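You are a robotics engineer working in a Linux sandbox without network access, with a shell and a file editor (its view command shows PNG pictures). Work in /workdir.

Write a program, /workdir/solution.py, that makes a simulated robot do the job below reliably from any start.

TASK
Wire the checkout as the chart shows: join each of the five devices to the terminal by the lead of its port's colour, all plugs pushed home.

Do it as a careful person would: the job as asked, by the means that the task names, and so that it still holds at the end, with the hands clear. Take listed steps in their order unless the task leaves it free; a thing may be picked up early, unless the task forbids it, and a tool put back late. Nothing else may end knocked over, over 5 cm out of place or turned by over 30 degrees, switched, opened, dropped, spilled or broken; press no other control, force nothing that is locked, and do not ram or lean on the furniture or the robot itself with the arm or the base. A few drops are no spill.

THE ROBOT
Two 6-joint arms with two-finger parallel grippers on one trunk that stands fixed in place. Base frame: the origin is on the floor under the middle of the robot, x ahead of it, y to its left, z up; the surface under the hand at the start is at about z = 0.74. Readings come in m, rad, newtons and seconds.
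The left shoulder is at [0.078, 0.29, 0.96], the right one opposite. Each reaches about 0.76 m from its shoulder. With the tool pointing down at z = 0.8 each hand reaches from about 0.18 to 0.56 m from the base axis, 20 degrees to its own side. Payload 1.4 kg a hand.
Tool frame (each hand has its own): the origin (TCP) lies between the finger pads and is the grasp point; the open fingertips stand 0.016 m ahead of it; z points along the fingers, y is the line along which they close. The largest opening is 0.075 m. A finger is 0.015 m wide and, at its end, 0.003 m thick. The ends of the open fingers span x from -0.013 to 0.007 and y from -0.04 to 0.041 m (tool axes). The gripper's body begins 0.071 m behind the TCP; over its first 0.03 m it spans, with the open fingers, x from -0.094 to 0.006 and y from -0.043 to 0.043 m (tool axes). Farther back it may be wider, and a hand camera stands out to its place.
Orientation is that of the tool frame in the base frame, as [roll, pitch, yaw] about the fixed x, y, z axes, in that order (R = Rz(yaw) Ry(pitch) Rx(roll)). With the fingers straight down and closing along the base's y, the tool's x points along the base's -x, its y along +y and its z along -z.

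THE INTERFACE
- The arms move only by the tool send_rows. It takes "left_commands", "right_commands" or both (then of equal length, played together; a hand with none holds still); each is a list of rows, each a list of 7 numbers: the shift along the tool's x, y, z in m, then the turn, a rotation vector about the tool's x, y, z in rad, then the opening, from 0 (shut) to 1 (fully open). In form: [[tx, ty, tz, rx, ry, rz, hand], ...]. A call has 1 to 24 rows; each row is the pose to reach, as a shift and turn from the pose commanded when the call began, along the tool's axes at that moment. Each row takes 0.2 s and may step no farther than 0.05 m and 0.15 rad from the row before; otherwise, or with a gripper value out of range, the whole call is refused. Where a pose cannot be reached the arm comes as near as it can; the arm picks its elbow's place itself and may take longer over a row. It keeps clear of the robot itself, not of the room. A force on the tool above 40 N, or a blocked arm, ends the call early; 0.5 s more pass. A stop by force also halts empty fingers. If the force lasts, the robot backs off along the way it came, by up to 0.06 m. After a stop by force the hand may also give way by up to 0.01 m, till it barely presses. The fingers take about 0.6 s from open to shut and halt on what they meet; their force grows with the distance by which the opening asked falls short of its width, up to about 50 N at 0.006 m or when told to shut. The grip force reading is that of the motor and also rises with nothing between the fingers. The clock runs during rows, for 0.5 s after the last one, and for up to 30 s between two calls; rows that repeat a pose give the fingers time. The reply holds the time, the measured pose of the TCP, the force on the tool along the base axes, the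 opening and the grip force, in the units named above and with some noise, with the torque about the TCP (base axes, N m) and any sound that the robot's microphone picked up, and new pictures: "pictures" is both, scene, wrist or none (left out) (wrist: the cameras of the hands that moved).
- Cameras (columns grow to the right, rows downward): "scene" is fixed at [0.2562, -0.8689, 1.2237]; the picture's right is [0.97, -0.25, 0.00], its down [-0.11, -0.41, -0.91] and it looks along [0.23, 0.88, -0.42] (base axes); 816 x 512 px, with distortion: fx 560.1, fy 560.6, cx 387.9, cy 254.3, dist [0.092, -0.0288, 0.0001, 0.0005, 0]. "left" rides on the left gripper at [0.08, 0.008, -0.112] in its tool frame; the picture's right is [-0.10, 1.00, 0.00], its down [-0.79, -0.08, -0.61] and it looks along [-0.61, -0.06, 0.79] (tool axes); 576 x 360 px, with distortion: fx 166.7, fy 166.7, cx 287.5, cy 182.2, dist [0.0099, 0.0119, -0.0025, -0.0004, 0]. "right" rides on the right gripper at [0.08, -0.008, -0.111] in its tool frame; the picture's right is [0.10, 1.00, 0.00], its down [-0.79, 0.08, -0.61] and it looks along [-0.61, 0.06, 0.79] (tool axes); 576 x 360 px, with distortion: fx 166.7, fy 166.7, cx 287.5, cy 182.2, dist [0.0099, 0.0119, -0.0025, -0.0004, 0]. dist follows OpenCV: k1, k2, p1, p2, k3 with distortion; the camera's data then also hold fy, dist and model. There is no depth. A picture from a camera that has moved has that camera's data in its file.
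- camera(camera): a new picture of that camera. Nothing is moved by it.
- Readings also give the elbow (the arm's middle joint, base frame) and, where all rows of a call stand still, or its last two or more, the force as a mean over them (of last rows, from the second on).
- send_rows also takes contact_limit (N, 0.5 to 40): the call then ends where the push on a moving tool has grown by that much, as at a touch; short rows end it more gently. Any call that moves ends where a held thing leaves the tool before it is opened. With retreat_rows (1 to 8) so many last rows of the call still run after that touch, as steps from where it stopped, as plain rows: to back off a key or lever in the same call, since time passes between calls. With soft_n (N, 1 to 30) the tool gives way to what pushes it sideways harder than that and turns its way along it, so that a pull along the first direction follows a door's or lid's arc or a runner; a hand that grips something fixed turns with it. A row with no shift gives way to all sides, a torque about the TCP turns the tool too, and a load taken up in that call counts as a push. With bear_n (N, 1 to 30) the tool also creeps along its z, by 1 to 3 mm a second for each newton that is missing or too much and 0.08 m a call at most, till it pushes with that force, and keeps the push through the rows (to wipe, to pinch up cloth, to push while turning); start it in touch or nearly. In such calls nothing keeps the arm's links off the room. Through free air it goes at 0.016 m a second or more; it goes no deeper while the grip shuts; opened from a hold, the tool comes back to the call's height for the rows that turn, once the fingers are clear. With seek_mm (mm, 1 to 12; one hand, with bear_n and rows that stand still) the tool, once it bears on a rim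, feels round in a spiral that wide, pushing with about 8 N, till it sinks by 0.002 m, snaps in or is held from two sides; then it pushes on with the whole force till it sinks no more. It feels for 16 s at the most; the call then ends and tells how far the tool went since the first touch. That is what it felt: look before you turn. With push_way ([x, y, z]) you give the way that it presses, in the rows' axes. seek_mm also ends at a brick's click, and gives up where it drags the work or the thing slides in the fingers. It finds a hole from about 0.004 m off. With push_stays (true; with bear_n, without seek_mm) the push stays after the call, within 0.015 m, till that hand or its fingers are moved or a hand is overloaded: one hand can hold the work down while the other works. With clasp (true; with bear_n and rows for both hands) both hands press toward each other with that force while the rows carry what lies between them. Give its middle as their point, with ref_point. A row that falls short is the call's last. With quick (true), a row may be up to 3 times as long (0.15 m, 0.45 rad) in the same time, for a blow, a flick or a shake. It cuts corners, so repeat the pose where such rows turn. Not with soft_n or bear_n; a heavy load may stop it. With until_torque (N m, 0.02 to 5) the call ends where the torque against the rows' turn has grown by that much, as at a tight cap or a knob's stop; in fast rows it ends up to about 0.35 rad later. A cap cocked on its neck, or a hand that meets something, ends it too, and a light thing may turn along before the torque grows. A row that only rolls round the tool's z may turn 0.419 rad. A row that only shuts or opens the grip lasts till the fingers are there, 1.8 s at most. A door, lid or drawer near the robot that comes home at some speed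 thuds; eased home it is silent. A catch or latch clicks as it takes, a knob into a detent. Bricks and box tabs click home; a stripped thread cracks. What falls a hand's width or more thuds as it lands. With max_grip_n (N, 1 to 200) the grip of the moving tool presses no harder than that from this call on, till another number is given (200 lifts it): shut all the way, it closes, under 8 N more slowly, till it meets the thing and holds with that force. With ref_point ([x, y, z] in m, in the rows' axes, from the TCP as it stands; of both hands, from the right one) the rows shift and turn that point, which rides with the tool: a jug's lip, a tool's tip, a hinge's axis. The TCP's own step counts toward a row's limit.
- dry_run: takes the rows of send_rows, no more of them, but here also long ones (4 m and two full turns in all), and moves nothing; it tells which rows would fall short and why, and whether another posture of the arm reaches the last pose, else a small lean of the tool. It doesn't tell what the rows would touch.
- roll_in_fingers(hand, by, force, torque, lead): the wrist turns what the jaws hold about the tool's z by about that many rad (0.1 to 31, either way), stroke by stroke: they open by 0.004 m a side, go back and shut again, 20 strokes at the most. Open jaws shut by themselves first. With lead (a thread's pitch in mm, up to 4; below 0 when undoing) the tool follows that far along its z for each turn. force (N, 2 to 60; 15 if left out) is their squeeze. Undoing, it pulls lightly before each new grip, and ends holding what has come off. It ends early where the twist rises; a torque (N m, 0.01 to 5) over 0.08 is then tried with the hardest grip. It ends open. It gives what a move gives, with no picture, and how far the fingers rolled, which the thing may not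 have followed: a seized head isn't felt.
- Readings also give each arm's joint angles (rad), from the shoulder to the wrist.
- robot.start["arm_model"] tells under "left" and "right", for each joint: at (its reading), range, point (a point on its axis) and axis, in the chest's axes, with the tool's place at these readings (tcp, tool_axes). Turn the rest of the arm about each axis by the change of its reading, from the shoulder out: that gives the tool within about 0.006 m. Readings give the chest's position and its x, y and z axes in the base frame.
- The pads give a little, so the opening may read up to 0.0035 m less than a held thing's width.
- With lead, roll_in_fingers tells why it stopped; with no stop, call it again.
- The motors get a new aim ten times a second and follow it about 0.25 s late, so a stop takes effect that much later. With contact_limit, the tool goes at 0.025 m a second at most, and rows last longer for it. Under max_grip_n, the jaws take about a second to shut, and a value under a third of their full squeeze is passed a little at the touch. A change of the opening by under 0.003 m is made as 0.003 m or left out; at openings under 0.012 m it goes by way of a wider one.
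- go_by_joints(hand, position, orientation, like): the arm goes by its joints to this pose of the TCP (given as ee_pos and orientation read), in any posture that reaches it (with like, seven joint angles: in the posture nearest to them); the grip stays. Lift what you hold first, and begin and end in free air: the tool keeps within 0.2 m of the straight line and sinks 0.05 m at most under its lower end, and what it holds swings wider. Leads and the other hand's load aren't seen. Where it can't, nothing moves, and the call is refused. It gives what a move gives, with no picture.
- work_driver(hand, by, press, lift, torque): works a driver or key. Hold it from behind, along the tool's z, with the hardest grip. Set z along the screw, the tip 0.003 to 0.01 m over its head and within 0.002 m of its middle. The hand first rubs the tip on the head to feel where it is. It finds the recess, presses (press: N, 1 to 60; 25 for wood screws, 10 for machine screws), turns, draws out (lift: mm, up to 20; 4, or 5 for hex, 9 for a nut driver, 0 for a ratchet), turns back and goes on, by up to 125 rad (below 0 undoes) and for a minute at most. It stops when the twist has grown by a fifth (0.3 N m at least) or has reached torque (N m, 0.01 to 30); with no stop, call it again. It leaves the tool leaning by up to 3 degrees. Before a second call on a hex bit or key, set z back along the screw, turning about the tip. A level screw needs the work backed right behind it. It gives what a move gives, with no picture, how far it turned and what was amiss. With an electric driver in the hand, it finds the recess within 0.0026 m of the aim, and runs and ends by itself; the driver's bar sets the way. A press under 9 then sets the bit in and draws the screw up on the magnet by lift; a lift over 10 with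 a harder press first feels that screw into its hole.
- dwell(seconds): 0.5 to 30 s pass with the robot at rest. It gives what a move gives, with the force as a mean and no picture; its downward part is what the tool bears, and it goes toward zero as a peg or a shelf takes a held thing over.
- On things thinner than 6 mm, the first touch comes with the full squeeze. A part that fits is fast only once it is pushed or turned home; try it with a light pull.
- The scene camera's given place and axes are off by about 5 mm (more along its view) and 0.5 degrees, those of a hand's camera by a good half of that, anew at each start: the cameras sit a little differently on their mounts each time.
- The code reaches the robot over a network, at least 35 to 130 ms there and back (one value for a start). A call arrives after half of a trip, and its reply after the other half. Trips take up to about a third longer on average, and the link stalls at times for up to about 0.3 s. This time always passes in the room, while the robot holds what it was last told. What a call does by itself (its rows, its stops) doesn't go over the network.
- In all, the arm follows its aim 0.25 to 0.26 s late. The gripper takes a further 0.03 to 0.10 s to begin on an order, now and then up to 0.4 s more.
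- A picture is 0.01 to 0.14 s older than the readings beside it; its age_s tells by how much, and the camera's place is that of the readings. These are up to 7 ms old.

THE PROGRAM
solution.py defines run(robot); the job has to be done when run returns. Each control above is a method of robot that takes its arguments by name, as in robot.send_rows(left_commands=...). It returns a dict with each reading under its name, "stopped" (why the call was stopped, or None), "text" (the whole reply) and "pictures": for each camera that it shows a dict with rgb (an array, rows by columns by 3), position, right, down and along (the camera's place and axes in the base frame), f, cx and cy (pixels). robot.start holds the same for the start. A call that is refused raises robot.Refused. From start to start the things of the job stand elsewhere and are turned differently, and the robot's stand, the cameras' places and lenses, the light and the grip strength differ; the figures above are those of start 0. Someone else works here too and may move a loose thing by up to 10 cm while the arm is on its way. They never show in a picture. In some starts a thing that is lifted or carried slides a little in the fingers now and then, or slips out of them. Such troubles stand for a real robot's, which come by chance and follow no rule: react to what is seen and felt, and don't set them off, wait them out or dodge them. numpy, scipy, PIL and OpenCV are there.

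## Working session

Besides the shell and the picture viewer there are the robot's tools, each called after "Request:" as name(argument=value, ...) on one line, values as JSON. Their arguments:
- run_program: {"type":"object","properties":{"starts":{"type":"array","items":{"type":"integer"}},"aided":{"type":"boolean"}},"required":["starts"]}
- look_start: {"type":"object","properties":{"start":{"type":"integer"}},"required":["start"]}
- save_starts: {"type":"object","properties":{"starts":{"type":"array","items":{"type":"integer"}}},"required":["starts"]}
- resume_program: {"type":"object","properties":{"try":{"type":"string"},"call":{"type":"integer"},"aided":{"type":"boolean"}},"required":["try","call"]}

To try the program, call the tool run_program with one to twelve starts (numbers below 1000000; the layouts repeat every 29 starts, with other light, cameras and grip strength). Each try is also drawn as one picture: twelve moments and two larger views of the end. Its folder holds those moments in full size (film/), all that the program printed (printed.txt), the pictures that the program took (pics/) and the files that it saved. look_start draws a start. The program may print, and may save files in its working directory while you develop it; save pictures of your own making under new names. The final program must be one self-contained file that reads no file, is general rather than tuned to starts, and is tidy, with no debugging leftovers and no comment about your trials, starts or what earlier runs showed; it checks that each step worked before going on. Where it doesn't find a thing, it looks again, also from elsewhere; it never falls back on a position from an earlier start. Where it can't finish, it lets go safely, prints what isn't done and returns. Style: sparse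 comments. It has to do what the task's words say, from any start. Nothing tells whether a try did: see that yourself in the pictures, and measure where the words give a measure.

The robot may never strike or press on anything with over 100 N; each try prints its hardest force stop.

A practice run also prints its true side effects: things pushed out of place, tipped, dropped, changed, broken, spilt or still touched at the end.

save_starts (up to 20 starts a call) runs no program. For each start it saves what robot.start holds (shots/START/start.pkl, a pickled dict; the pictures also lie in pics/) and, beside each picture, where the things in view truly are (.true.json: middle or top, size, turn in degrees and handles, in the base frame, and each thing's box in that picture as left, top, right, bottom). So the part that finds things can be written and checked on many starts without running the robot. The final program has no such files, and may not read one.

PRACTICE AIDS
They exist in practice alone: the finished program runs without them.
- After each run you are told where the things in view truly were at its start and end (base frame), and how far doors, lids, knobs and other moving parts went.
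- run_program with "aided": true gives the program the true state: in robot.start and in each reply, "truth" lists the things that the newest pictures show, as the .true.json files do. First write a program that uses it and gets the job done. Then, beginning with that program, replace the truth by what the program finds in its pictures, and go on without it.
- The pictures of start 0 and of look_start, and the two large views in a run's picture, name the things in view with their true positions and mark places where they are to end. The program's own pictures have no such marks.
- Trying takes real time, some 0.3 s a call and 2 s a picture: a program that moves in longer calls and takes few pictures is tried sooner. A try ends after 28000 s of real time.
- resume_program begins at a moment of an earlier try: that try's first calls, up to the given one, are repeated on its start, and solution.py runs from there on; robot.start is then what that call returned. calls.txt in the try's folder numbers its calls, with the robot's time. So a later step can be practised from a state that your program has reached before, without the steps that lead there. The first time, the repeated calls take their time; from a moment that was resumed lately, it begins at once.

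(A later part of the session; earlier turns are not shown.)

```bash
cd /workdir && sed -n 322,352p src/a_arm.py; sed -n 1,86p src/b_view.py; cat src/c_plug.py
```

```text
    def shift(self, p, R, gain=0.85):
        """One small correction toward a pose."""
        q = self.angles()
        self.play_out([self.command + gain * (self.nearby(p, R, q) - q)])

    def lower(self, p, R):
        """Come down to a pose or to a touch from just above, in steps that correct the drift. Gives the miss."""
        limit = self.force[2] + 8
        for gap in (0.02, 0.013, 0.007, 0.003, 0, 0, 0, 0, 0):
            miss = self.pose()[0] - p
            if np.linalg.norm(miss) < 0.002 or self.force[2] > limit or self.strain() > 0.022 and not self.adrift:
                break
            if miss[2] > gap or not gap:
                self.shift(p + gap * UP, R)
        return self.pose()[0] - p

    def pulse(self, point, force, travel=0.0):
        """Push at a point by the joints' springs. The force rises and falls again within one call."""
        lag = self.jacobian(self.angles(), point)[:3].T @ force / STIFFNESS
        low, high = (self.q + travel + share * lag for share in (2.5 / np.linalg.norm(force), 1))
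        self.send(self.spaced([low, (low + high) / 2, high, high, high, (low + high) / 2, low])[:24])

    def set_grip(self, width, force=200):
        self.grip = width / 0.075
        self.play_out([self.q] * 3, max_grip_n=force)

    def picture(self):
        return View(self, self.send([self.command], pictures="wrist")["pictures"][self.name])


def tint(rgb, colour):
    """How strongly white-balanced pixels show a colour; about 0 on the table and on dark things."""
    r, g, b = rgb[..., 0], rgb[..., 1], rgb[..., 2]
    if colour == "red":
        return np.minimum(r - 1.1 * g, r - 2.4 * g + 1.3 * b)
    if colour == "green":
        return g - 1.12 * np.maximum(1.1 * r, b)
    if colour == "blue":
        return b - 1.1 * np.maximum(r, g)
    if colour == "yellow":
        return np.minimum(np.minimum(r, g) - 1.3 * b, 4 * (g - 0.63 * r))
    return np.minimum(3 * (r - 0.83 * g), 3 * np.minimum(g, b) - 2 * r)


def colour_of(patch):
    rgb = patch.mean((0, 1))
    strength = [tint(rgb, colour) / (rgb.max() + 10) for colour in COLOURS[:4]]
    return COLOURS[int(np.argmax(strength))] if max(strength) > 0.12 else "white"


def peak(score):
    """Row, column and value of a map's inner maximum, to a fraction of a cell."""
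    i, j = np.unravel_index(score.argmax(), score.shape)
    if not (0 < i < score.shape[0] - 1 and 0 < j < score.shape[1] - 1):
        return 0, 0, 0
    di, dj = (0.5 * (a - c) / (a - 2 * b + c - 1e-12) for a, b, c in (score[i - 1:i + 2, j], score[i, j - 1:j + 2]))
    return i + di, j + dj, score[i, j]


class View:
    """A wrist picture, with the arm's state at that time and the landmarks measured in it."""

    def __init__(self, arm, picture):
        self.arm, self.q, self.terms, self.opening = arm, arm.q, arm.terms, arm.opening
        self.focal = np.array([picture["f"], picture.get("fy", picture["f"])])
        self.centre = np.array([picture["cx"], picture["cy"]])
        self.dist = np.array(picture.get("dist", np.zeros(5)), float)
        self.rgb = np.asarray(picture["rgb"], np.float32)
        self.slack = np.zeros(6)
        self.marks = []
        self.place()

    def place(self):
        angles = self.q + self.terms @ self.arm.errors[:18] + self.slack
        self.tcp, self.tool, self.axes, self.pivots = self.arm.chain(angles)
        self.eye, self.R = self.arm.camera(angles)

    def project(self, points):
        x = (points - self.eye) @ self.R
        a, b = (np.clip(x[..., i] / np.maximum(x[..., 2], 1e-3), -4, 4) for i in (0, 1))
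        k1, k2, p1, p2, k3 = self.dist
        r2 = a * a + b * b
        near = np.minimum(r2, 4.5)
        gain = 1 + near * (k1 + near * (k2 + near * k3))
        return self.centre + self.focal * np.stack([a * gain + 2 * p1 * a * b + p2 * (r2 + 2 * a * a),
                                                    b * gain + p1 * (r2 + 2 * b * b) + 2 * p2 * a * b], -1)

    def rays(self, pixels):
        flat = ((np.reshape(pixels, (-1, 1, 2)) - self.centre) / self.focal).astype(float)
        flat = cv2.undistortPoints(flat, np.eye(3), self.dist)[:, 0]
        return np.c_[flat, np.ones(len(flat))] @ self.R.T

    def on_level(self, pixels, z):
        rays = self.rays(pixels)
        return self.eye + rays * ((z - self.eye[2]) / np.minimum(rays[:, 2:], -1e-3))

    def sees(self, points):
        """Whether points are in the picture and clear of the gripper and the trunk."""
        pixels = self.project(points)
        inside = np.all((pixels > 2) & (pixels < np.array(self.rgb.shape[1::-1]) - 3), -1)
        across, below = np.moveaxis(pixels - self.project(self.tcp + 0.016 * self.tool[:, 2]), -1, 0)
        across = across + 0.1 * self.arm.side * below
        hidden = (below > -8) & (np.abs(across) < 8 + 600 * self.opening + np.minimum(0.75 * below, 75))
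        share = np.clip((TRUNK[2] - points[..., 2:]) / np.maximum(self.eye[2] - points[..., 2:], 1e-3), 0, 1)
        behind = np.all(np.abs(points + share * (self.eye - points))[..., :2] < TRUNK[:2], -1)
        return inside & ~hidden & ~behind

    def sample(self, points, image=None):
        pixels = self.project(points).astype(np.float32)
        return cv2.remap(self.rgb if image is None else image, pixels[..., 0], pixels[..., 1],
                         cv2.INTER_LINEAR, borderMode=cv2.BORDER_REPLICATE)

    def balance(self, counter):
        """Give the counter, seen at these points, its usual colour, also where it is burnt out."""
        colours = self.sample(counter)[self.sees(counter)]
        colours = colours[colours.max(1) < 248]
class Plug:
    """A plug's body: its middle, and axes that point to the tip, to its left and up."""

    def __init__(self, colour, middle, axes, score=0.0):
        self.colour, self.middle, self.axes, self.score = colour, middle, axes, score

    @property
    def yaw(self):
        return np.arctan2(self.axes[1, 0], self.axes[0, 0])

    @property
    def tip(self):
        return self.middle + self.axes[:, 0] * (BODY[0] + PIN[self.colour])


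def box_corners(half):
    return np.array([[x, y, z] for x in (-1, 1) for y in (-1, 1) for z in (-1, 1)]) * half


def plug_shape(yaw, lean):
    """A lying plug as it shows on a millimetre map of the counter, for a line of sight with that lean."""
    shape = np.zeros((71, 71), np.uint8)
    boot = np.vstack([box_corners([0, half, half]) - [x, 0, 0] for x, half in ((0.015, 0.0042), (0.025, 0.0028))])
    for part in (box_corners(BODY), boot, box_corners([0.005, 0.0018, 0.0018]) - [0.029, 0, 0]):
        part = part @ turn(yaw * UP).T
        flat = (part[:, :2] + part[:, 2:] * lean) * 1000 + 35
        cv2.fillConvexPoly(shape, cv2.convexHull(np.int32(flat * 16)), 255, cv2.LINE_AA, 4)
    return cv2.GaussianBlur(shape.astype(np.float32), (0, 0), 1.2)


def colour_mask(view, colour):
    """From 0 to 1: how surely each pixel belongs to a lead of that colour."""
    rgb = cv2.GaussianBlur(view.rgb, (0, 0), 0.6)
    return np.clip(tint(rgb, colour) / (rgb.max(2) + 25) / FULL_TINT[colour], 0, 1).astype(np.float32)


def find_plugs(view, row, colour):
    """The plugs of a colour that lie on the counter in a view, best first."""
    x, y = np.meshgrid(*(np.arange(-340, 341) * 0.001 + centre for centre in view.eye[:2]))
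    ground = np.dstack([x, y, np.full(x.shape, LEVEL)])
    chart = view.sample(ground, colour_mask(view, colour))
    room = ndimage.gaussian_filter(ndimage.distance_transform_edt(chart > 0.5), 2)
    seated = [row.seat(port).middle for port in row.of_colour(colour) if port.filled]
    plugs = []
    for i, j in np.argwhere((room == ndimage.maximum_filter(room, 21)) & (room > 5) & (room < 18)):
        point = ground[i, j]
        lean = (point - view.eye)[:2] / (view.eye[2] - LEVEL)
        if min(i, j, 680 - i, 680 - j) < 48 or np.linalg.norm(lean) > 1.6 or not view.sees(point):
            continue
        if row.covers(point) or any(
                np.linalg.norm(view.on_level(view.project(at), LEVEL)[0] - point) < 0.012 for at in seated):
            continue
        window = chart[i - 47:i + 48, j - 47:j + 48]
        score, (dj, di), yaw = max(
            (*cv2.minMaxLoc(cv2.matchTemplate(window, plug_shape(yaw, lean), cv2.TM_CCOEFF_NORMED))[1::2], yaw)
            for yaw in np.arange(-np.pi, np.pi, np.pi / 18))
        plug = Plug(colour, ground[i + di - 12, j + dj - 12], turn(yaw * UP), score)
        if score > 0.6:
            plug = fit_plug(view, row, plug, LYING)
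            plug.score *= score
            if plug.score > 0.38 and view.sees(plug.middle + box_corners(BODY) @ plug.axes.T).all():
                plugs.append(plug)
    plugs.sort(key=lambda plug: -plug.score)
    return [plug for i, plug in enumerate(plugs)
            if all(np.linalg.norm(plug.middle - other.middle) > 0.015 for other in plugs[:i])]


def outline_misses(view, row, plug, smooth, reach):
    """Points of the body's outline, their outward directions in the picture, and where the edge is found."""
    corners = plug.middle + box_corners(BODY - ROUNDING) @ plug.axes.T
    pixels = view.project(corners)
    hull = cv2.convexHull(pixels.astype(np.float32), returnPoints=False)[:, 0]
    points, normals = [], []
    for a, b in zip(hull, np.roll(hull, -1)):
        edge = pixels[b] - pixels[a]
        count = int(np.linalg.norm(edge) / 1.2)
        for share in (np.arange(count) + 0.5) / max(count, 1):
            points.append(corners[a] + share * (corners[b] - corners[a]))
            normals.append(np.array([edge[1], -edge[0]]) / np.linalg.norm(edge))
    points, normals = np.array(points), np.array(normals)
    slope = (view.project(points[:, None] + 1e-5 * np.eye(3)) - view.project(points)[:, None]) / 1e-5
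    slope = np.einsum("nij,nj->ni", slope, normals)
    steps = np.arange(-reach - 1.5, reach + 1.6, 0.25)
    offsets = ROUNDING * np.linalg.norm(slope, axis=1)[:, None] + steps
    at = (view.project(points)[:, None] + offsets[..., None] * normals[:, None]).astype(np.float32)
    across, middle = cv2.remap(smooth, at[..., 0], at[..., 1], cv2.INTER_CUBIC), len(steps) // 2
    inside = across[:, middle - 12:middle - 7].mean(1)
    contrast = inside - across[:, middle + 8:middle + 13].mean(1)
    if plug.colour != "white":
        contrast -= 0.8 * contrast.mean(1, keepdims=True)
    contrast /= np.linalg.norm(contrast, axis=1, keepdims=True) + 1e-6
    fall = -ndimage.gaussian_filter1d(np.einsum("nij,nj->ni", across, contrast), 2.5, order=1)
    top = fall[:, 6:-6].argmax(1) + 6
    before, height, after = (fall[np.arange(len(top)), top + k] for k in (-1, 0, 1))
    miss = steps[top] + 0.125 * (before - after) / np.minimum(before - 2 * height + after, -1e-6)
    clear = ~row.on_plate(view, at[:, middle], plug.colour)
    sharp = np.clip(height / max(np.percentile(height, 50), 1.0), 0, 1) * (height >= np.maximum(before, after))
    sharp *= tint(inside, plug.colour) > 0.2 * FULL_TINT[plug.colour] * (inside.max(1) + 25)
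    return points[clear], slope[clear], miss[clear], (sharp * (sharp > 0.3))[clear]


def fit_plug(view, row, plug, spread):
    """Fit the body's outline. Spread says how far it may shift and turn in its own axes; the score is the share met."""
    smooth = cv2.GaussianBlur(view.rgb, (0, 0), 0.5)
    fitted, change = plug, np.zeros(6)
    for reach in (4, 3, 2, 1.5, 1.5):
        points, slope, miss, sharp = outline_misses(view, row, fitted, smooth, reach)
        J = np.c_[slope @ plug.axes, np.cross(points - fitted.middle, slope) @ plug.axes]
        step = np.zeros(6)
        for _ in range(3):
            weight = (sharp / 0.5) ** 2 / (1 + ((miss - J @ step) / (0.3 * reach)) ** 2)
            step = np.linalg.solve((J.T * weight) @ J + np.diag(spread ** -2), J.T @ (weight * miss) - change / spread ** 2)
        change += step
        fitted = Plug(plug.colour, plug.middle + plug.axes @ change[:3], plug.axes @ turn(change[3:]),
                      np.sum((sharp > 0) & (np.abs(miss - J @ step) < 0.8)) / max(len(miss), 20))
    return fitted


def best_fit(view, row, plug, spread, shifts):
    return max((fit_plug(view, row, Plug(plug.colour, plug.middle + plug.axes @ shift, plug.axes), spread)
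                for shift in shifts), key=lambda fitted: fitted.score)


class Counter:
    """What was last seen in front of the row: the loose plugs, and a map of the leads and the free room."""

    def __init__(self, row):
        self.row = row
        self.plugs = {colour: [] for colour in COLOURS}
        places = np.arange(row.places.min() - 0.25, row.places.max() + 0.25, CELL)
        self.spots = np.dstack(np.meshgrid(places, np.arange(0, 0.33, CELL)))
        self.owner = np.full(self.spots.shape[:2], "", object)
        self.hints = dict.fromkeys(COLOURS, np.array([row.places.mean(), 0.12]))

    def missing(self, colour):
        return len(self.row.free(colour)) - len(self.plugs[colour])

    def update(self, view):
        reach = 1.3 * (view.eye[2] - TABLE)
        points = self.row.point(self.spots[..., :1], self.spots[..., 1:], TABLE + 0.003)
        seen = view.sees(points) & (np.linalg.norm((points - view.eye)[..., :2], axis=-1) < reach)
        rgb = view.sample(points, cv2.GaussianBlur(view.rgb, (0, 0), 1.0)) / COUNTER_RGB
        bare = (rgb.mean(-1) > 0.45) & (rgb[..., 1] > 0.87 * rgb.max(-1)) & (rgb.min(-1) > 0.85 * rgb.max(-1))
        owner = np.where(bare, "free", "other").astype(object)
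        owner[view.sample(points, colour_mask(view, "white")) > 0.8] = "white"
        for colour in COLOURS[:4]:
            core = view.sample(points, colour_mask(view, colour)) > 0.1
            owner[core | ndimage.binary_dilation(core, np.ones((3, 3))) & np.isin(owner, ("other", "white"))] = colour
        # What is wider than a plug is no part of a lead.
        bulky = ndimage.minimum_filter((owner != "free") & view.sees(points), 9)
        owner[ndimage.maximum_filter(bulky, 15) & (owner != "free")] = "other"
        self.owner[seen] = owner[seen]
        for colour in COLOURS:
            found = find_plugs(view, self.row, colour)
            old = [plug for plug in self.plugs[colour]
                   if all(np.linalg.norm(plug.middle - new.middle) > 0.02 for new in found)
                   and (np.linalg.norm((plug.middle - view.eye)[:2]) > 0.75 * reach
                        or not view.sees(plug.middle + 1.5 * box_corners(BODY)).all())]
            self.plugs[colour] = (found + old)[:len(self.row.free(colour))]

    def forget(self, colour, hint):
        """The lead has been moved, to about there."""
        self.plugs[colour].clear()
        self.owner[self.owner == colour] = "free"
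        self.hints[colour] = hint

    def whereabouts(self, colour):
        cells = self.spots[(self.owner == colour) & (self.spots[..., 1] > 0.04)]
        spot = np.median(cells, 0) if len(cells) > 25 else self.hints[colour]
        return np.array([spot[0], np.clip(spot[1], 0.08, 0.19)])

    def strands(self, colour):
        """Spots and yaws where the bare cable lies in the open, the best ones to pinch first."""
        row, own, room = self.row, self.owner == colour, self.room(colour)
        cells, found = self.spots[own], []
        plugs = [row.spot(plug.middle) for plug in self.plugs[colour]]
        seats = [[row.place(port), 0] for port in row.of_colour(colour) if port.filled]
        for spot, free in zip(cells, room[own]):
            near = cells[np.linalg.norm(cells - spot, axis=1) < 0.014]
            if len(near) < 5 or spot[1] < 0.05 or free < 0.012 or any(
                    np.linalg.norm(near.mean(0) - strand[1]) < 0.007 for strand in found):
                continue
            (across, along), axes = np.linalg.eigh(np.cov(near.T))
            to_plug = min((np.linalg.norm(spot - plug) for plug in plugs), default=0.1)
            to_seat = min((np.linalg.norm(spot - seat) for seat in seats), default=0.2)
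            if across < 0.4 * along and to_plug > 0.03 and to_seat > 0.09:
                cost = to_plug - to_seat - 3 * min(free, 0.03) - spot[1]
                found.append((cost, near.mean(0), row.yaw + np.arctan2(axes[0, 1], -axes[1, 1])))
        return [strand[1:] for strand in sorted(found, key=lambda strand: strand[0])]

    def room(self, colour):
        """For each cell, how far it is from anything but bare counter and the lead of that colour."""
        own = ndimage.binary_dilation(self.owner == colour, iterations=2)
        return CELL * ndimage.distance_transform_edt(own | (self.owner == "free"))

    def cover(self, colour, spots):
        """Below 1 where the lead of that colour will lie once it is wired."""
        first, last = map(self.row.place, self.row.of_colour(colour))
        size = [(last - first) / 2 + 0.045, 0.18 - 0.2 * (last - first)]
        return np.linalg.norm((spots - [(first + last) / 2, 0]) / size, 3, axis=-1)
```

```bash
cd /workdir && cat src/d_job.py
```

```text
class Grip:
    """A way to take a plug by its sides. With flip the hand faces the cable.

    The hand leans sideways by lean as it takes the plug, and by roll at the port.
    """

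    def __init__(self, arm, tilt, back=0.0, flip=0.0, lean=0.0, roll=0.0):
        self.arm, self.tilt, self.back, self.flip, self.lean, self.roll = arm, tilt, back, flip, lean, roll

    def pose(self, middle, yaw, lift=0.0, rolled=False):
        R = turn((self.lean + rolled * self.roll) * heading(yaw)) @ hand_axes(yaw + self.flip, self.tilt)
        return middle - self.back * heading(yaw) - 0.016 * R[:, 2] + (lift - 0.003) * UP, R


class Hold:
    """A plug in a hand, kept in the frame of that hand's camera."""

    def __init__(self, view, plug):
        self.arm, self.colour, self.width = view.arm, plug.colour, view.opening
        self.roll = 0.0
        self.take(view, plug)

    def take(self, view, plug):
        self.middle, self.axes = (plug.middle - view.eye) @ view.R, view.R.T @ plug.axes

    def plug(self):
        eye, R = self.arm.camera(self.arm.angles())
        return Plug(self.colour, eye + R @ self.middle, R @ self.axes)

    def nose(self):
        """How far the plug's body stands out before the middle of the fingertips."""
        plug, (p, R) = self.plug(), self.arm.pose()
        return BODY[0] + (plug.middle - p - 0.016 * R[:, 2]) @ plug.axes[:, 0]

    def pose_for(self, middle, axes):
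        """The hand's pose that puts the plug there, rolled about its pin if the reach asks for it."""
        plug = self.plug()
        p, R = self.arm.pose()
        swing = axes @ turn([self.roll, 0, 0]) @ plug.axes.T
        return middle + swing @ (p - plug.middle), swing @ R


class Hands:
    """Looking, taking, carrying and plugging in."""

    def __init__(self, robot):
        self.arms = [Arm(robot, "left"), Arm(robot, "right")]
        self.row = Row(self.arms)
        self.active = None

    def travel(self, arm, p, R, height=0.85):
        """Move an empty hand over the leads to a pose, with the other one out of the way."""
        if arm is not self.active:
            self.stow(self.arms[arm is self.arms[0]])
            self.active = arm
        start, axes = arm.pose()
        swing = np.linalg.norm(turn_between(axes, R))
        if np.linalg.norm((p - start)[:2]) > 0.015 or swing > 0.3:
            if start[2] < height - 0.01:
                arm.rise(height)
            if swing > 2:
                between = np.r_[(start + p)[:2] / 2, max(height, start[2])]
                arm.glide(between, hand_axes(np.arctan2(*(between - arm.shoulder)[1::-1]), 0.2))
            arm.glide(np.r_[p[:2], max(height, p[2])] if p[2] < height - 0.01 else p, R)
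            if p[2] >= height - 0.01:
                return
        arm.move(p, R)

    def stow(self, arm):
        start = arm.pose()[0]
        rest = np.array([0.33, 0.34 * arm.side, 0.97])
        if np.linalg.norm(start - rest) > 0.03:
            if start[2] < 0.86:
                arm.rise(0.88)
            arm.glide(rest, hand_axes(0.0, 0.35))

    def look(self, arm, rough=False):
        view = arm.picture()
        view.good = self.row.register(view, rough)
        note("look", view)  #D
        return view

    def best_arm(self, p, R):
        return max(self.arms, key=lambda arm: min(arm.ease(p, R), 0.15) + 0.01 * (arm is self.active))

    def reachable(self, arm, place, depth, z, yaw, tilt):
        """The pose in front of the row, or the nearest one along the row that the arm can take."""
        R = hand_axes(self.row.yaw + yaw, tilt)
        for shift in sorted(np.arange(-0.3, 0.31, 0.03), key=abs):
            p = self.row.point(place + shift, depth, z)
            if arm.ease(p, R) > 0.05:
                return p, R
        return None

    def look_down(self, place, depth, z=0.89):
        """A picture of the counter round a spot, from as nearly above it as an arm can get."""
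        row = self.row
        for tilt, back in ((0.0, 0.0), (0.0, -0.05), (0.25, 0.0), (0.25, 0.06)):
            p, R = row.point(place, depth + back - 0.01, z), hand_axes(row.yaw, tilt)
            arm = self.best_arm(p, R)
            if arm.ease(p, R) > 0.03:
                break
        pose = self.reachable(arm, place, depth + back - 0.01, z, 0.0, tilt)
        if not pose:
            raise Unreachable("a part of the counter is out of sight")
        arm.grip = 0.0
        self.travel(arm, *pose)
        return self.look(arm)

    def find_row(self):
        for radius, z in ((0.32, 0.88), (0.37, 0.87), (0.29, 0.84)):
            for arm, yaw in zip(self.arms * 2, (0.0, 0.0, 0.75, -0.75)):
                arm.grip = 0.0
                p = (radius + 0.07 * abs(yaw)) * heading(yaw + 0.2 * arm.side * (yaw == 0)) + z * UP
                self.travel(arm, p, hand_axes(yaw, 0.5))
                view = arm.picture()
                if self.row.begin(view):
                    return view
        raise Trouble("the ports were not found")

    def look_at_row(self, arm, *stand):
        pose = self.reachable(arm, *stand)
        try:
            if pose:
                arm.grip = 0.0
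                self.travel(arm, *pose, height=pose[0][2])
                view = self.look(arm, rough=True)
                if view.good or len(self.row.views) > 7:
                    self.row.discover(view)
        except Trouble as trouble:
            print(f"A look at the ports failed: {trouble}")

    def survey(self):
        """Find the ten ports, and let both arms learn their errors from them."""
        row = self.row
        first = self.find_row()
        place = row.spot(first.tcp)[0]
        stands = [(0.0, 0.17, 0.85, 0.0, 0.55), (0.05, 0.14, 0.83, 0.3, 0.6), (0.12, 0.12, 0.86, -0.3, 0.4)]
        for arm in sorted(self.arms, key=lambda arm: arm is not first.arm):
            for shift, depth, z, yaw, tilt in stands:
                self.look_at_row(arm, place + shift * arm.side, depth, z, yaw * arm.side, tilt)
        for lap in range(4):
            places = np.linspace(row.places.min() - 0.03, row.places.max() + 0.03, 5 + lap % 2)
            for i, place in enumerate(places if self.active.side < 0 else places[::-1]):
                yaw, tilt = 0.25 * (-1) ** (i + lap), 0.5 + 0.12 * (i % 2)
                arm = self.best_arm(row.point(place, 0.09, 0.82), hand_axes(row.yaw + yaw, tilt))
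                self.look_at_row(arm, place, 0.09, 0.82, yaw, tilt)
            for view in row.views:
                row.discover(view)
                row.measure(view, 0.004)
            row.prune()
            row.adjust(3)
            if row.complete:
                for arm in self.arms:
                    arm.wall = row.along, row.places.max() + WALL
                return
        raise Trouble("not all ports were found")

    def fits(self, grip, middle, yaw, margin=0.0):
        """Whether a grip can be taken on a plug at that place, clear of the devices and the plugs in them."""
        row, arm = self.row, grip.arm
        p, R = grip.pose(middle, yaw)
        parts = p + np.vstack([HAND, arm.mount[0] + box_corners(0.018)]) @ R.T
        place, depth = row.spot(parts).T
        if np.any(row.covers(parts) & (parts[:, 2] < DEVICE_TOP)):
            return False
        for port in row.ports:
            if port.filled and np.any((np.abs(place - row.place(port)) < 0.011) & (depth < 0.04) & (parts[:, 2] < 0.79)):
                return False
        return min(arm.ease(p + lift * UP, R) for lift in (0.0, 0.06)) > margin

    def choose(self, grips, middle, yaw):
        """Those of the grips that can be taken on a plug at that place, the handy ones first."""
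        return sorted((grip for grip in grips if self.fits(grip, middle, yaw)), key=lambda grip: (
            not self.fits(grip, middle, yaw, 0.06), grip.flip + abs(grip.tilt - 0.6) + 3 * abs(grip.lean),
            -grip.arm.ease(*grip.pose(middle, yaw))))

    def grips(self, middle, yaw, may_lean=True):
        """All upright grips on a plug, or else those that lean away from what is in the way."""
        upright = [Grip(arm, *way, flip) for flip in (0.0, np.pi) for way in TAKING for arm in self.arms]
        leaning = [Grip(arm, *way, lean=lean) for lean in (0.3, -0.3, 0.45, -0.45) for way in LEANING for arm in self.arms]
        return self.choose(upright, middle, yaw) or self.choose(leaning * may_lean, middle, yaw)

    def pluggers(self, port, tiers=PLUGGING):
        """The plainest grips that can put a plug into a port. A round pin may be rolled for more reach."""
        row, place = self.row, self.row.place(port)
        middles = [row.point(place, BODY[0] + out, PORT_Z) for out in (0.0, PIN[port.colour] + 0.011)]
        for ways in tiers:
            for roll in (0.0, 0.25, 0.45) if port.colour in ROUND_PINS else (0.0,):
                grips = [Grip(arm, *way, roll=roll * np.sign(place - row.spot(arm.shoulder)[0]))
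                         for way in ways for arm in self.arms]
                grips = [grip for grip in grips if all(
                    grip.arm.ease(*grip.pose(middle, row.yaw, rolled=True)) > 0.02 for middle in middles)]
                if grips:
                    return grips
        return []

    def hover(self, grip, plug):
        """Look at a loose plug from close above it. Gives the plug as it lies now, and the view."""
        arm = grip.arm
        arm.grip = OPEN / 0.075
        p, R = grip.pose(plug.middle, plug.yaw, 0.07)
        self.travel(arm, p, R, height=p[2] if arm.pose()[0][2] < 0.84 else 0.85)
        view = self.look(arm)
        near = [new for new in find_plugs(view, self.row, plug.colour) if np.linalg.norm(new.middle - plug.middle) < 0.025]
        same = fit_plug(view, self.row, plug, LYING * 0.4)
        if same.score > 0.45 and all(np.linalg.norm(new.middle - same.middle) > 0.015 for new in near):
            return same, view
        if not near:
            raise Missed(f"the {plug.colour} plug is not where it was seen")
        return min(near, key=lambda new: np.linalg.norm(new.middle - plug.middle)), view

    def close_on(self, grip, plug, lift, rolled=False, flatten=False):
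        """Lower the open fingers round a plug and shut them. Gives a view of it."""
        arm = grip.arm
        miss = arm.lower(*grip.pose(plug.middle, plug.yaw, lift, rolled))
        if np.linalg.norm(miss[:2]) > 0.005 or miss[2] + lift > 0.009:
            raise Missed(f"the fingers did not get round the {plug.colour} plug")
        if flatten:
            # In a light grip the plug can turn, and lies down flat as it is pressed on the counter.
            arm.set_grip(0.0, 3)
            arm.pulse(plug.middle, -9 * UP)
        arm.set_grip(0.0)
        view = self.look(arm)
        note("shut", arm, grip.pose(plug.middle, plug.yaw, lift)[0], lift)  #D
        if not 0.016 < arm.opening < 0.0188:
            raise Missed(f"the {plug.colour} plug was not gripped squarely")
        return view

    def grasp(self, grip, plug):
        """Take a plug from the counter; a second time if it does not seem to lie flat."""
        arm, row, colour = grip.arm, self.row, plug.colour
        arm.move(*grip.pose(plug.middle, plug.yaw, 0.032))
        view = self.look(arm)
        plug = fit_plug(view, row, plug, LYING * [0.2, 0.5, 1, 1, 1, 0.3])
        note("low", plug)  #D
        if plug.score < 0.3:
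            raise Missed(f"the {colour} plug is not where it was seen")
        view = self.close_on(grip, plug, 0.003 * cable_at(view, plug, (-0.012, 0.008), COLOURS))
        plug = self.gripped(view, grip, plug)
        if plug.score < 0.8 and abs(best_fit(view, row, plug, ASKEW, SLIDES).axes[2, 0]) > 0.08:
            arm.set_grip(0.026)
            arm.move(*grip.pose(plug.middle, plug.yaw, 0.012))
            view = self.close_on(grip, plug, 0.003, flatten=True)
            plug = self.gripped(view, grip, plug)
        return Hold(view, plug)

    def gripped(self, view, grip, plug):
        """The plug as it lies once the fingers have drawn it into line."""
        across = view.tool[:, 1]
        middle = plug.middle + across * ((view.tcp - plug.middle) @ across)
        plug = Plug(plug.colour, middle, turn((np.arctan2(-across[0], across[1]) - grip.flip) * UP))
        fitted = fit_plug(view, self.row, plug, GRIPPED)
        if abs((fitted.middle - middle) @ plug.axes[:, 0] - 0.001) > 0.004:
            fitted = fit_plug(view, self.row, plug, GRIPPED * [0.01, 1, 1, 1, 1, 1])
        note("hold", Hold(view, plug), fitted)  #D
        return fitted

    def grasp_seated(self, grip, plug):
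        arm = grip.arm
        arm.grip = OPEN / 0.075
        self.travel(arm, *grip.pose(plug.middle, plug.yaw, 0.05, True), height=0.83)
        arm.move(*grip.pose(plug.middle, plug.yaw, 0.028, True))
        self.look(arm)
        view = self.close_on(grip, plug, 0.002, True)
        hold = Hold(view, Plug(plug.colour, plug.middle, plug.axes @ turn([grip.roll, 0, 0])))
        hold.roll = grip.roll
        return hold

    def back_out(self, hold, grip):
        """Draw the held plug back along the counter, from under a cable."""
        plug = hold.plug()
        for back in (0.04, 0.025):
            if self.fits(grip, plug.middle - back * plug.axes[:, 0], plug.yaw):
                p, R = hold.arm.pose()
                return hold.arm.move(p - back * plug.axes[:, 0] + 0.002 * UP, R, 0.01)

    def check(self, hold):
        """Look at the held plug, and note it if it has slid. Tells whether it sits well enough to be plugged in."""
        view, before = self.look(hold.arm), hold.plug()
        same = fit_plug(view, self.row, before, CARRIED)
        note("check", hold, same)  #D
        if same.score > 0.75:
            return True
        slid, askew = (best_fit(view, self.row, before, spread, SLIDES) for spread in (SLID, ASKEW))
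        note("slid", hold, slid)  #D
        note("slid", hold, askew)  #D
        pitch = (askew.axes - before.axes)[2, 0]
        if abs(pitch) > 0.09 and askew.score - max(same.score, slid.score) > (0.25 if hold.colour == "white" else 0.14):
            note("taken askew")  #D
            hold.take(view, askew)
            return askew.score > 0.6 and -0.27 < pitch < 0.15
        if slid.score - same.score > 0.25:
            note("taken slid")  #D
            hold.take(view, slid)
            return slid.score > 0.6
        return same.score > 0.4

    def carried(self, hold, place, depth, yaw, dip=0.0):
        """The hand's pose with the plug above a spot, or as near to that as the arm can get with ease."""
        poses = [hold.pose_for(self.row.point(place, max(depth - inward, min(depth, 0.045)), CARRY_Z + lift),
                               turn(yaw * UP) @ turn([0, dip, 0])) for inward, lift in DODGES]
        return next((pose for gap, margin in ((0.015, 0.1), (0.0, 0.1), (0.0, 0.0)) for pose in poses
                     if hold.arm.clearance(*pose) > gap and hold.arm.ease(*pose) > margin), poses[0])

    def carry(self, hold, place, depth, yaw):
        """Bring the held plug over the others to above a spot. A loose lead is towed well out from the ports."""
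        plug, corner = hold.plug(), self.row.spot(TRUNK)[0]
        start, now = self.row.spot(plug.middle)
        stops = [(start, max(now, 0.045), yaw + wrap(plug.yaw - yaw))]
        if start > corner > place:
            stops.append((corner, 0.045, (stops[0][2] + yaw) / 2))
        if len(self.row.free(hold.colour)) == 2 and abs(place - start) > 0.15:
            berth = max(depth, 0.12) if self.row.cornered(start) else 0.19
            stops += [(0.8 * stops[-1][0] + 0.2 * place, berth, yaw), (place, berth, yaw)]
        stops = np.array(stops + [(place, depth, yaw)])
        stops = [stop for a, b in zip(stops, stops[1:])
                 for stop in np.linspace(a, b, 2 + int(np.linalg.norm((b - a) / [0.019, 0.019, 0.06])))[:-1]]
        # With the plug's tip dipped the hand stands more upright, and takes less room.
        for dip in (0.0, 0.25, 0.45):
            poses = [self.carried(hold, *stop, dip) for stop in stops]
            if min(hold.arm.clearance(*pose) for pose in poses) > 0.015:
                break
        note("route", dip, [mm(np.r_[self.row.spot(p), p[2]]).round().tolist() for p, R in poses[::3]])  #D
        hold.arm.move(*self.carried(hold, place, depth, yaw), 0.02, poses)

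    def lay(self, hold, place, depth, yaw):
        hold.roll = 0.0
        self.carry(hold, place, depth, yaw)
        p, R = hold.pose_for(self.row.point(place, depth, LEVEL), turn(yaw * UP))
        hold.arm.move(p + 0.02 * UP, R, 0.012)
        hold.arm.lower(p, R)

    def insert(self, hold, grip, port, fussy):
        row, arm = self.row, hold.arm
        place, depth = row.place(port), 0.03 + BODY[0] + PIN[port.colour]
        hold.roll = grip.roll
        self.carry(hold, place + 0.03 * np.sign(row.spot(arm.shoulder)[0] - place), depth, row.yaw)
        if not (self.check(hold) and hold.nose() > 0.01) and fussy:
            raise Trouble(f"the {hold.colour} plug sits badly in the fingers")
        arm.move(*self.carried(hold, place, depth, row.yaw), 0.02)
        heights, height = [0.002, -0.002, 0.0], 0.0003
        for _ in range(4):
            arm.move(*self.run_up(hold, port, [0, 0, height]), 0.01)
            self.approach(hold, port, height)
            depths = self.press(hold, port)
            if port.filled:
                return
            plug, miss = hold.plug(), self.offset(hold, port)
            if len(depths) > 3:
                # Wedged: the pin is in the hole, but not in line with it.
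                hold.axes = hold.axes @ turn([0, 0.05 if miss[2] > -0.0005 else -0.05, 0])
                hold.middle = hold.middle - hold.axes[:, 2] * (miss[2] + (hold.plug().tip - plug.tip)[2])
                height = 0.0003
                self.pull(hold, port)
            elif abs(depths[0] - 0.002) > 0.002:
                # The camera is least sure along its line of sight; a tip that met the face tells that error.
                hold.middle = hold.middle * (1 - (depths[0] - 0.0015) / (hold.middle @ hold.axes[:, 0]))
            elif heights:
                height = heights.pop(0)
        raise Trouble(f"the {hold.colour} plug did not go in")

    def offset(self, hold, port):
        """The plug's tip from the port's middle: inward, along the row and up."""
        return (hold.plug().tip - self.row.middle(port)) @ turn(self.row.yaw * UP)

    def toward(self, hold, port, offset):
        """The hand's pose that puts the tip at that offset, with the plug pointing down a little."""
        level = turn(self.row.yaw * UP)
        axes = level @ turn([0, 0.015, 0])
        return hold.pose_for(self.row.middle(port) + level @ offset - axes[:, 0] * (BODY[0] + PIN[port.colour]), axes)

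    def run_up(self, hold, port, offset):
        """The hand's pose with the tip some way before a port, as far as there is room."""
        poses = [self.toward(hold, port, offset - np.array([gap, 0, 0])) for gap in (0.028, 0.022, 0.016, 0.011)]
        return next((pose for pose in poses if hold.arm.ease(*pose) > 0.06), poses[-1])

    def approach(self, hold, port, height):
        """Step up to the port until the tip enters or stalls. Steady steps keep the joints' friction on one side."""
        arm, looked, stalls = hold.arm, False, 0
        for _ in range(24):
            if not looked and self.offset(hold, port)[0] > -0.013:
                looked = self.look(arm)
            depth = self.offset(hold, port)[0]
            if depth > 0.004 or stalls == 3:
                break
            arm.shift(*self.toward(hold, port, [depth + (0.006 if depth < -0.009 else 0.003), 0, height]), 0.8)
            stalls = stalls + 1 if depth > -0.005 and self.offset(hold, port)[0] < depth + 0.0007 else 0
            note("step", self, hold, port)  #D

    def press(self, hold, port):
        """Push ever harder, while that helps, until the plug snaps home. Gives the depth after each push."""
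        arm, depths = hold.arm, []
        arm.heard.discard("snap")
        for force in (6, 12, 22, 24, 27, 30):
            if force > 22 and (depths[-1] < depths[0] + 0.0013 or depths[-1] < depths[-2] - 0.001 or arm.adrift == 2):
                break
            q = arm.angles()
            travel = arm.solve(*self.toward(hold, port, self.offset(hold, port) + [0.002, 0, 0]), q)[0] - q
            # A plug wedges when its rear rides up or sinks, so the push slants against that.
            slant = np.clip(0.06 + 80 * self.offset(hold, port)[2], -0.2, 0.3)
            arm.pulse(hold.plug().tip, force * (self.row.inward - slant * UP), travel)
            depths.append(self.offset(hold, port)[0])
            note("lean", self, hold, port, force)  #D
            port.filled = "snap" in arm.heard
            if port.filled:
                break
        arm.relax()
        note("end", self, hold, port)  #D
        return depths

    def pull(self, hold, port):
        """Draw a plug back from its port, ever harder if it is caught."""
        arm = hold.arm
        for force in (6, 13, 16, 19, 23, 27, 0):
            if self.offset(hold, port)[0] < 0:
                port.filled = False
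                arm.heard.discard("pop")
                return arm.move(*self.run_up(hold, port, self.offset(hold, port) * [0, 1, 1]), 0.01)
            if force:
                arm.pulse(hold.plug().tip, -force * self.row.inward)
        arm.relax()
        raise Trouble(f"the {port.colour} plug did not come out")

    def pinch(self, grip, spot, yaw, way):
        """Pinch a cable that lies on the counter, and draw it that way."""
        arm, row = grip.arm, self.row
        arm.grip = OPEN / 0.075
        p, R = grip.pose(row.point(*spot, TABLE + 0.002), yaw)
        self.travel(arm, p + 0.03 * UP, R)
        try:
            arm.lower(p, R)
            arm.set_grip(0.0)
            arm.move(p + 0.008 * UP, R, 0.01)
            arm.move(*grip.pose(row.point(*spot + way, TABLE + 0.01), yaw), 0.012)
        finally:
            self.let_go(arm)

    def let_go(self, arm):
        arm.set_grip(0.027)
        p = arm.pose()[0]
        arm.rise(p[2] + 0.03, 0.01, -0.003 * self.row.inward * (self.row.spot(p)[1] < 0.035))
        arm.rise(p[2] + 0.07)


def cable_at(view, plug, span, colours):
    """Whether a lead of one of these colours lies beside a plug, along that stretch of it."""
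    x, y = np.meshgrid(np.arange(*span, 0.002), np.outer([-1, 1], np.linspace(0.014, 0.02, 4)))
    points = plug.middle + np.dstack([x, y, np.full(x.shape, -0.004)]) @ plug.axes.T
    seen = view.sees(points) & (points[..., 2] < PORT_Z)
    return any(np.any(view.sample(points, colour_mask(view, colour))[seen] > 0.6) for colour in colours)
```

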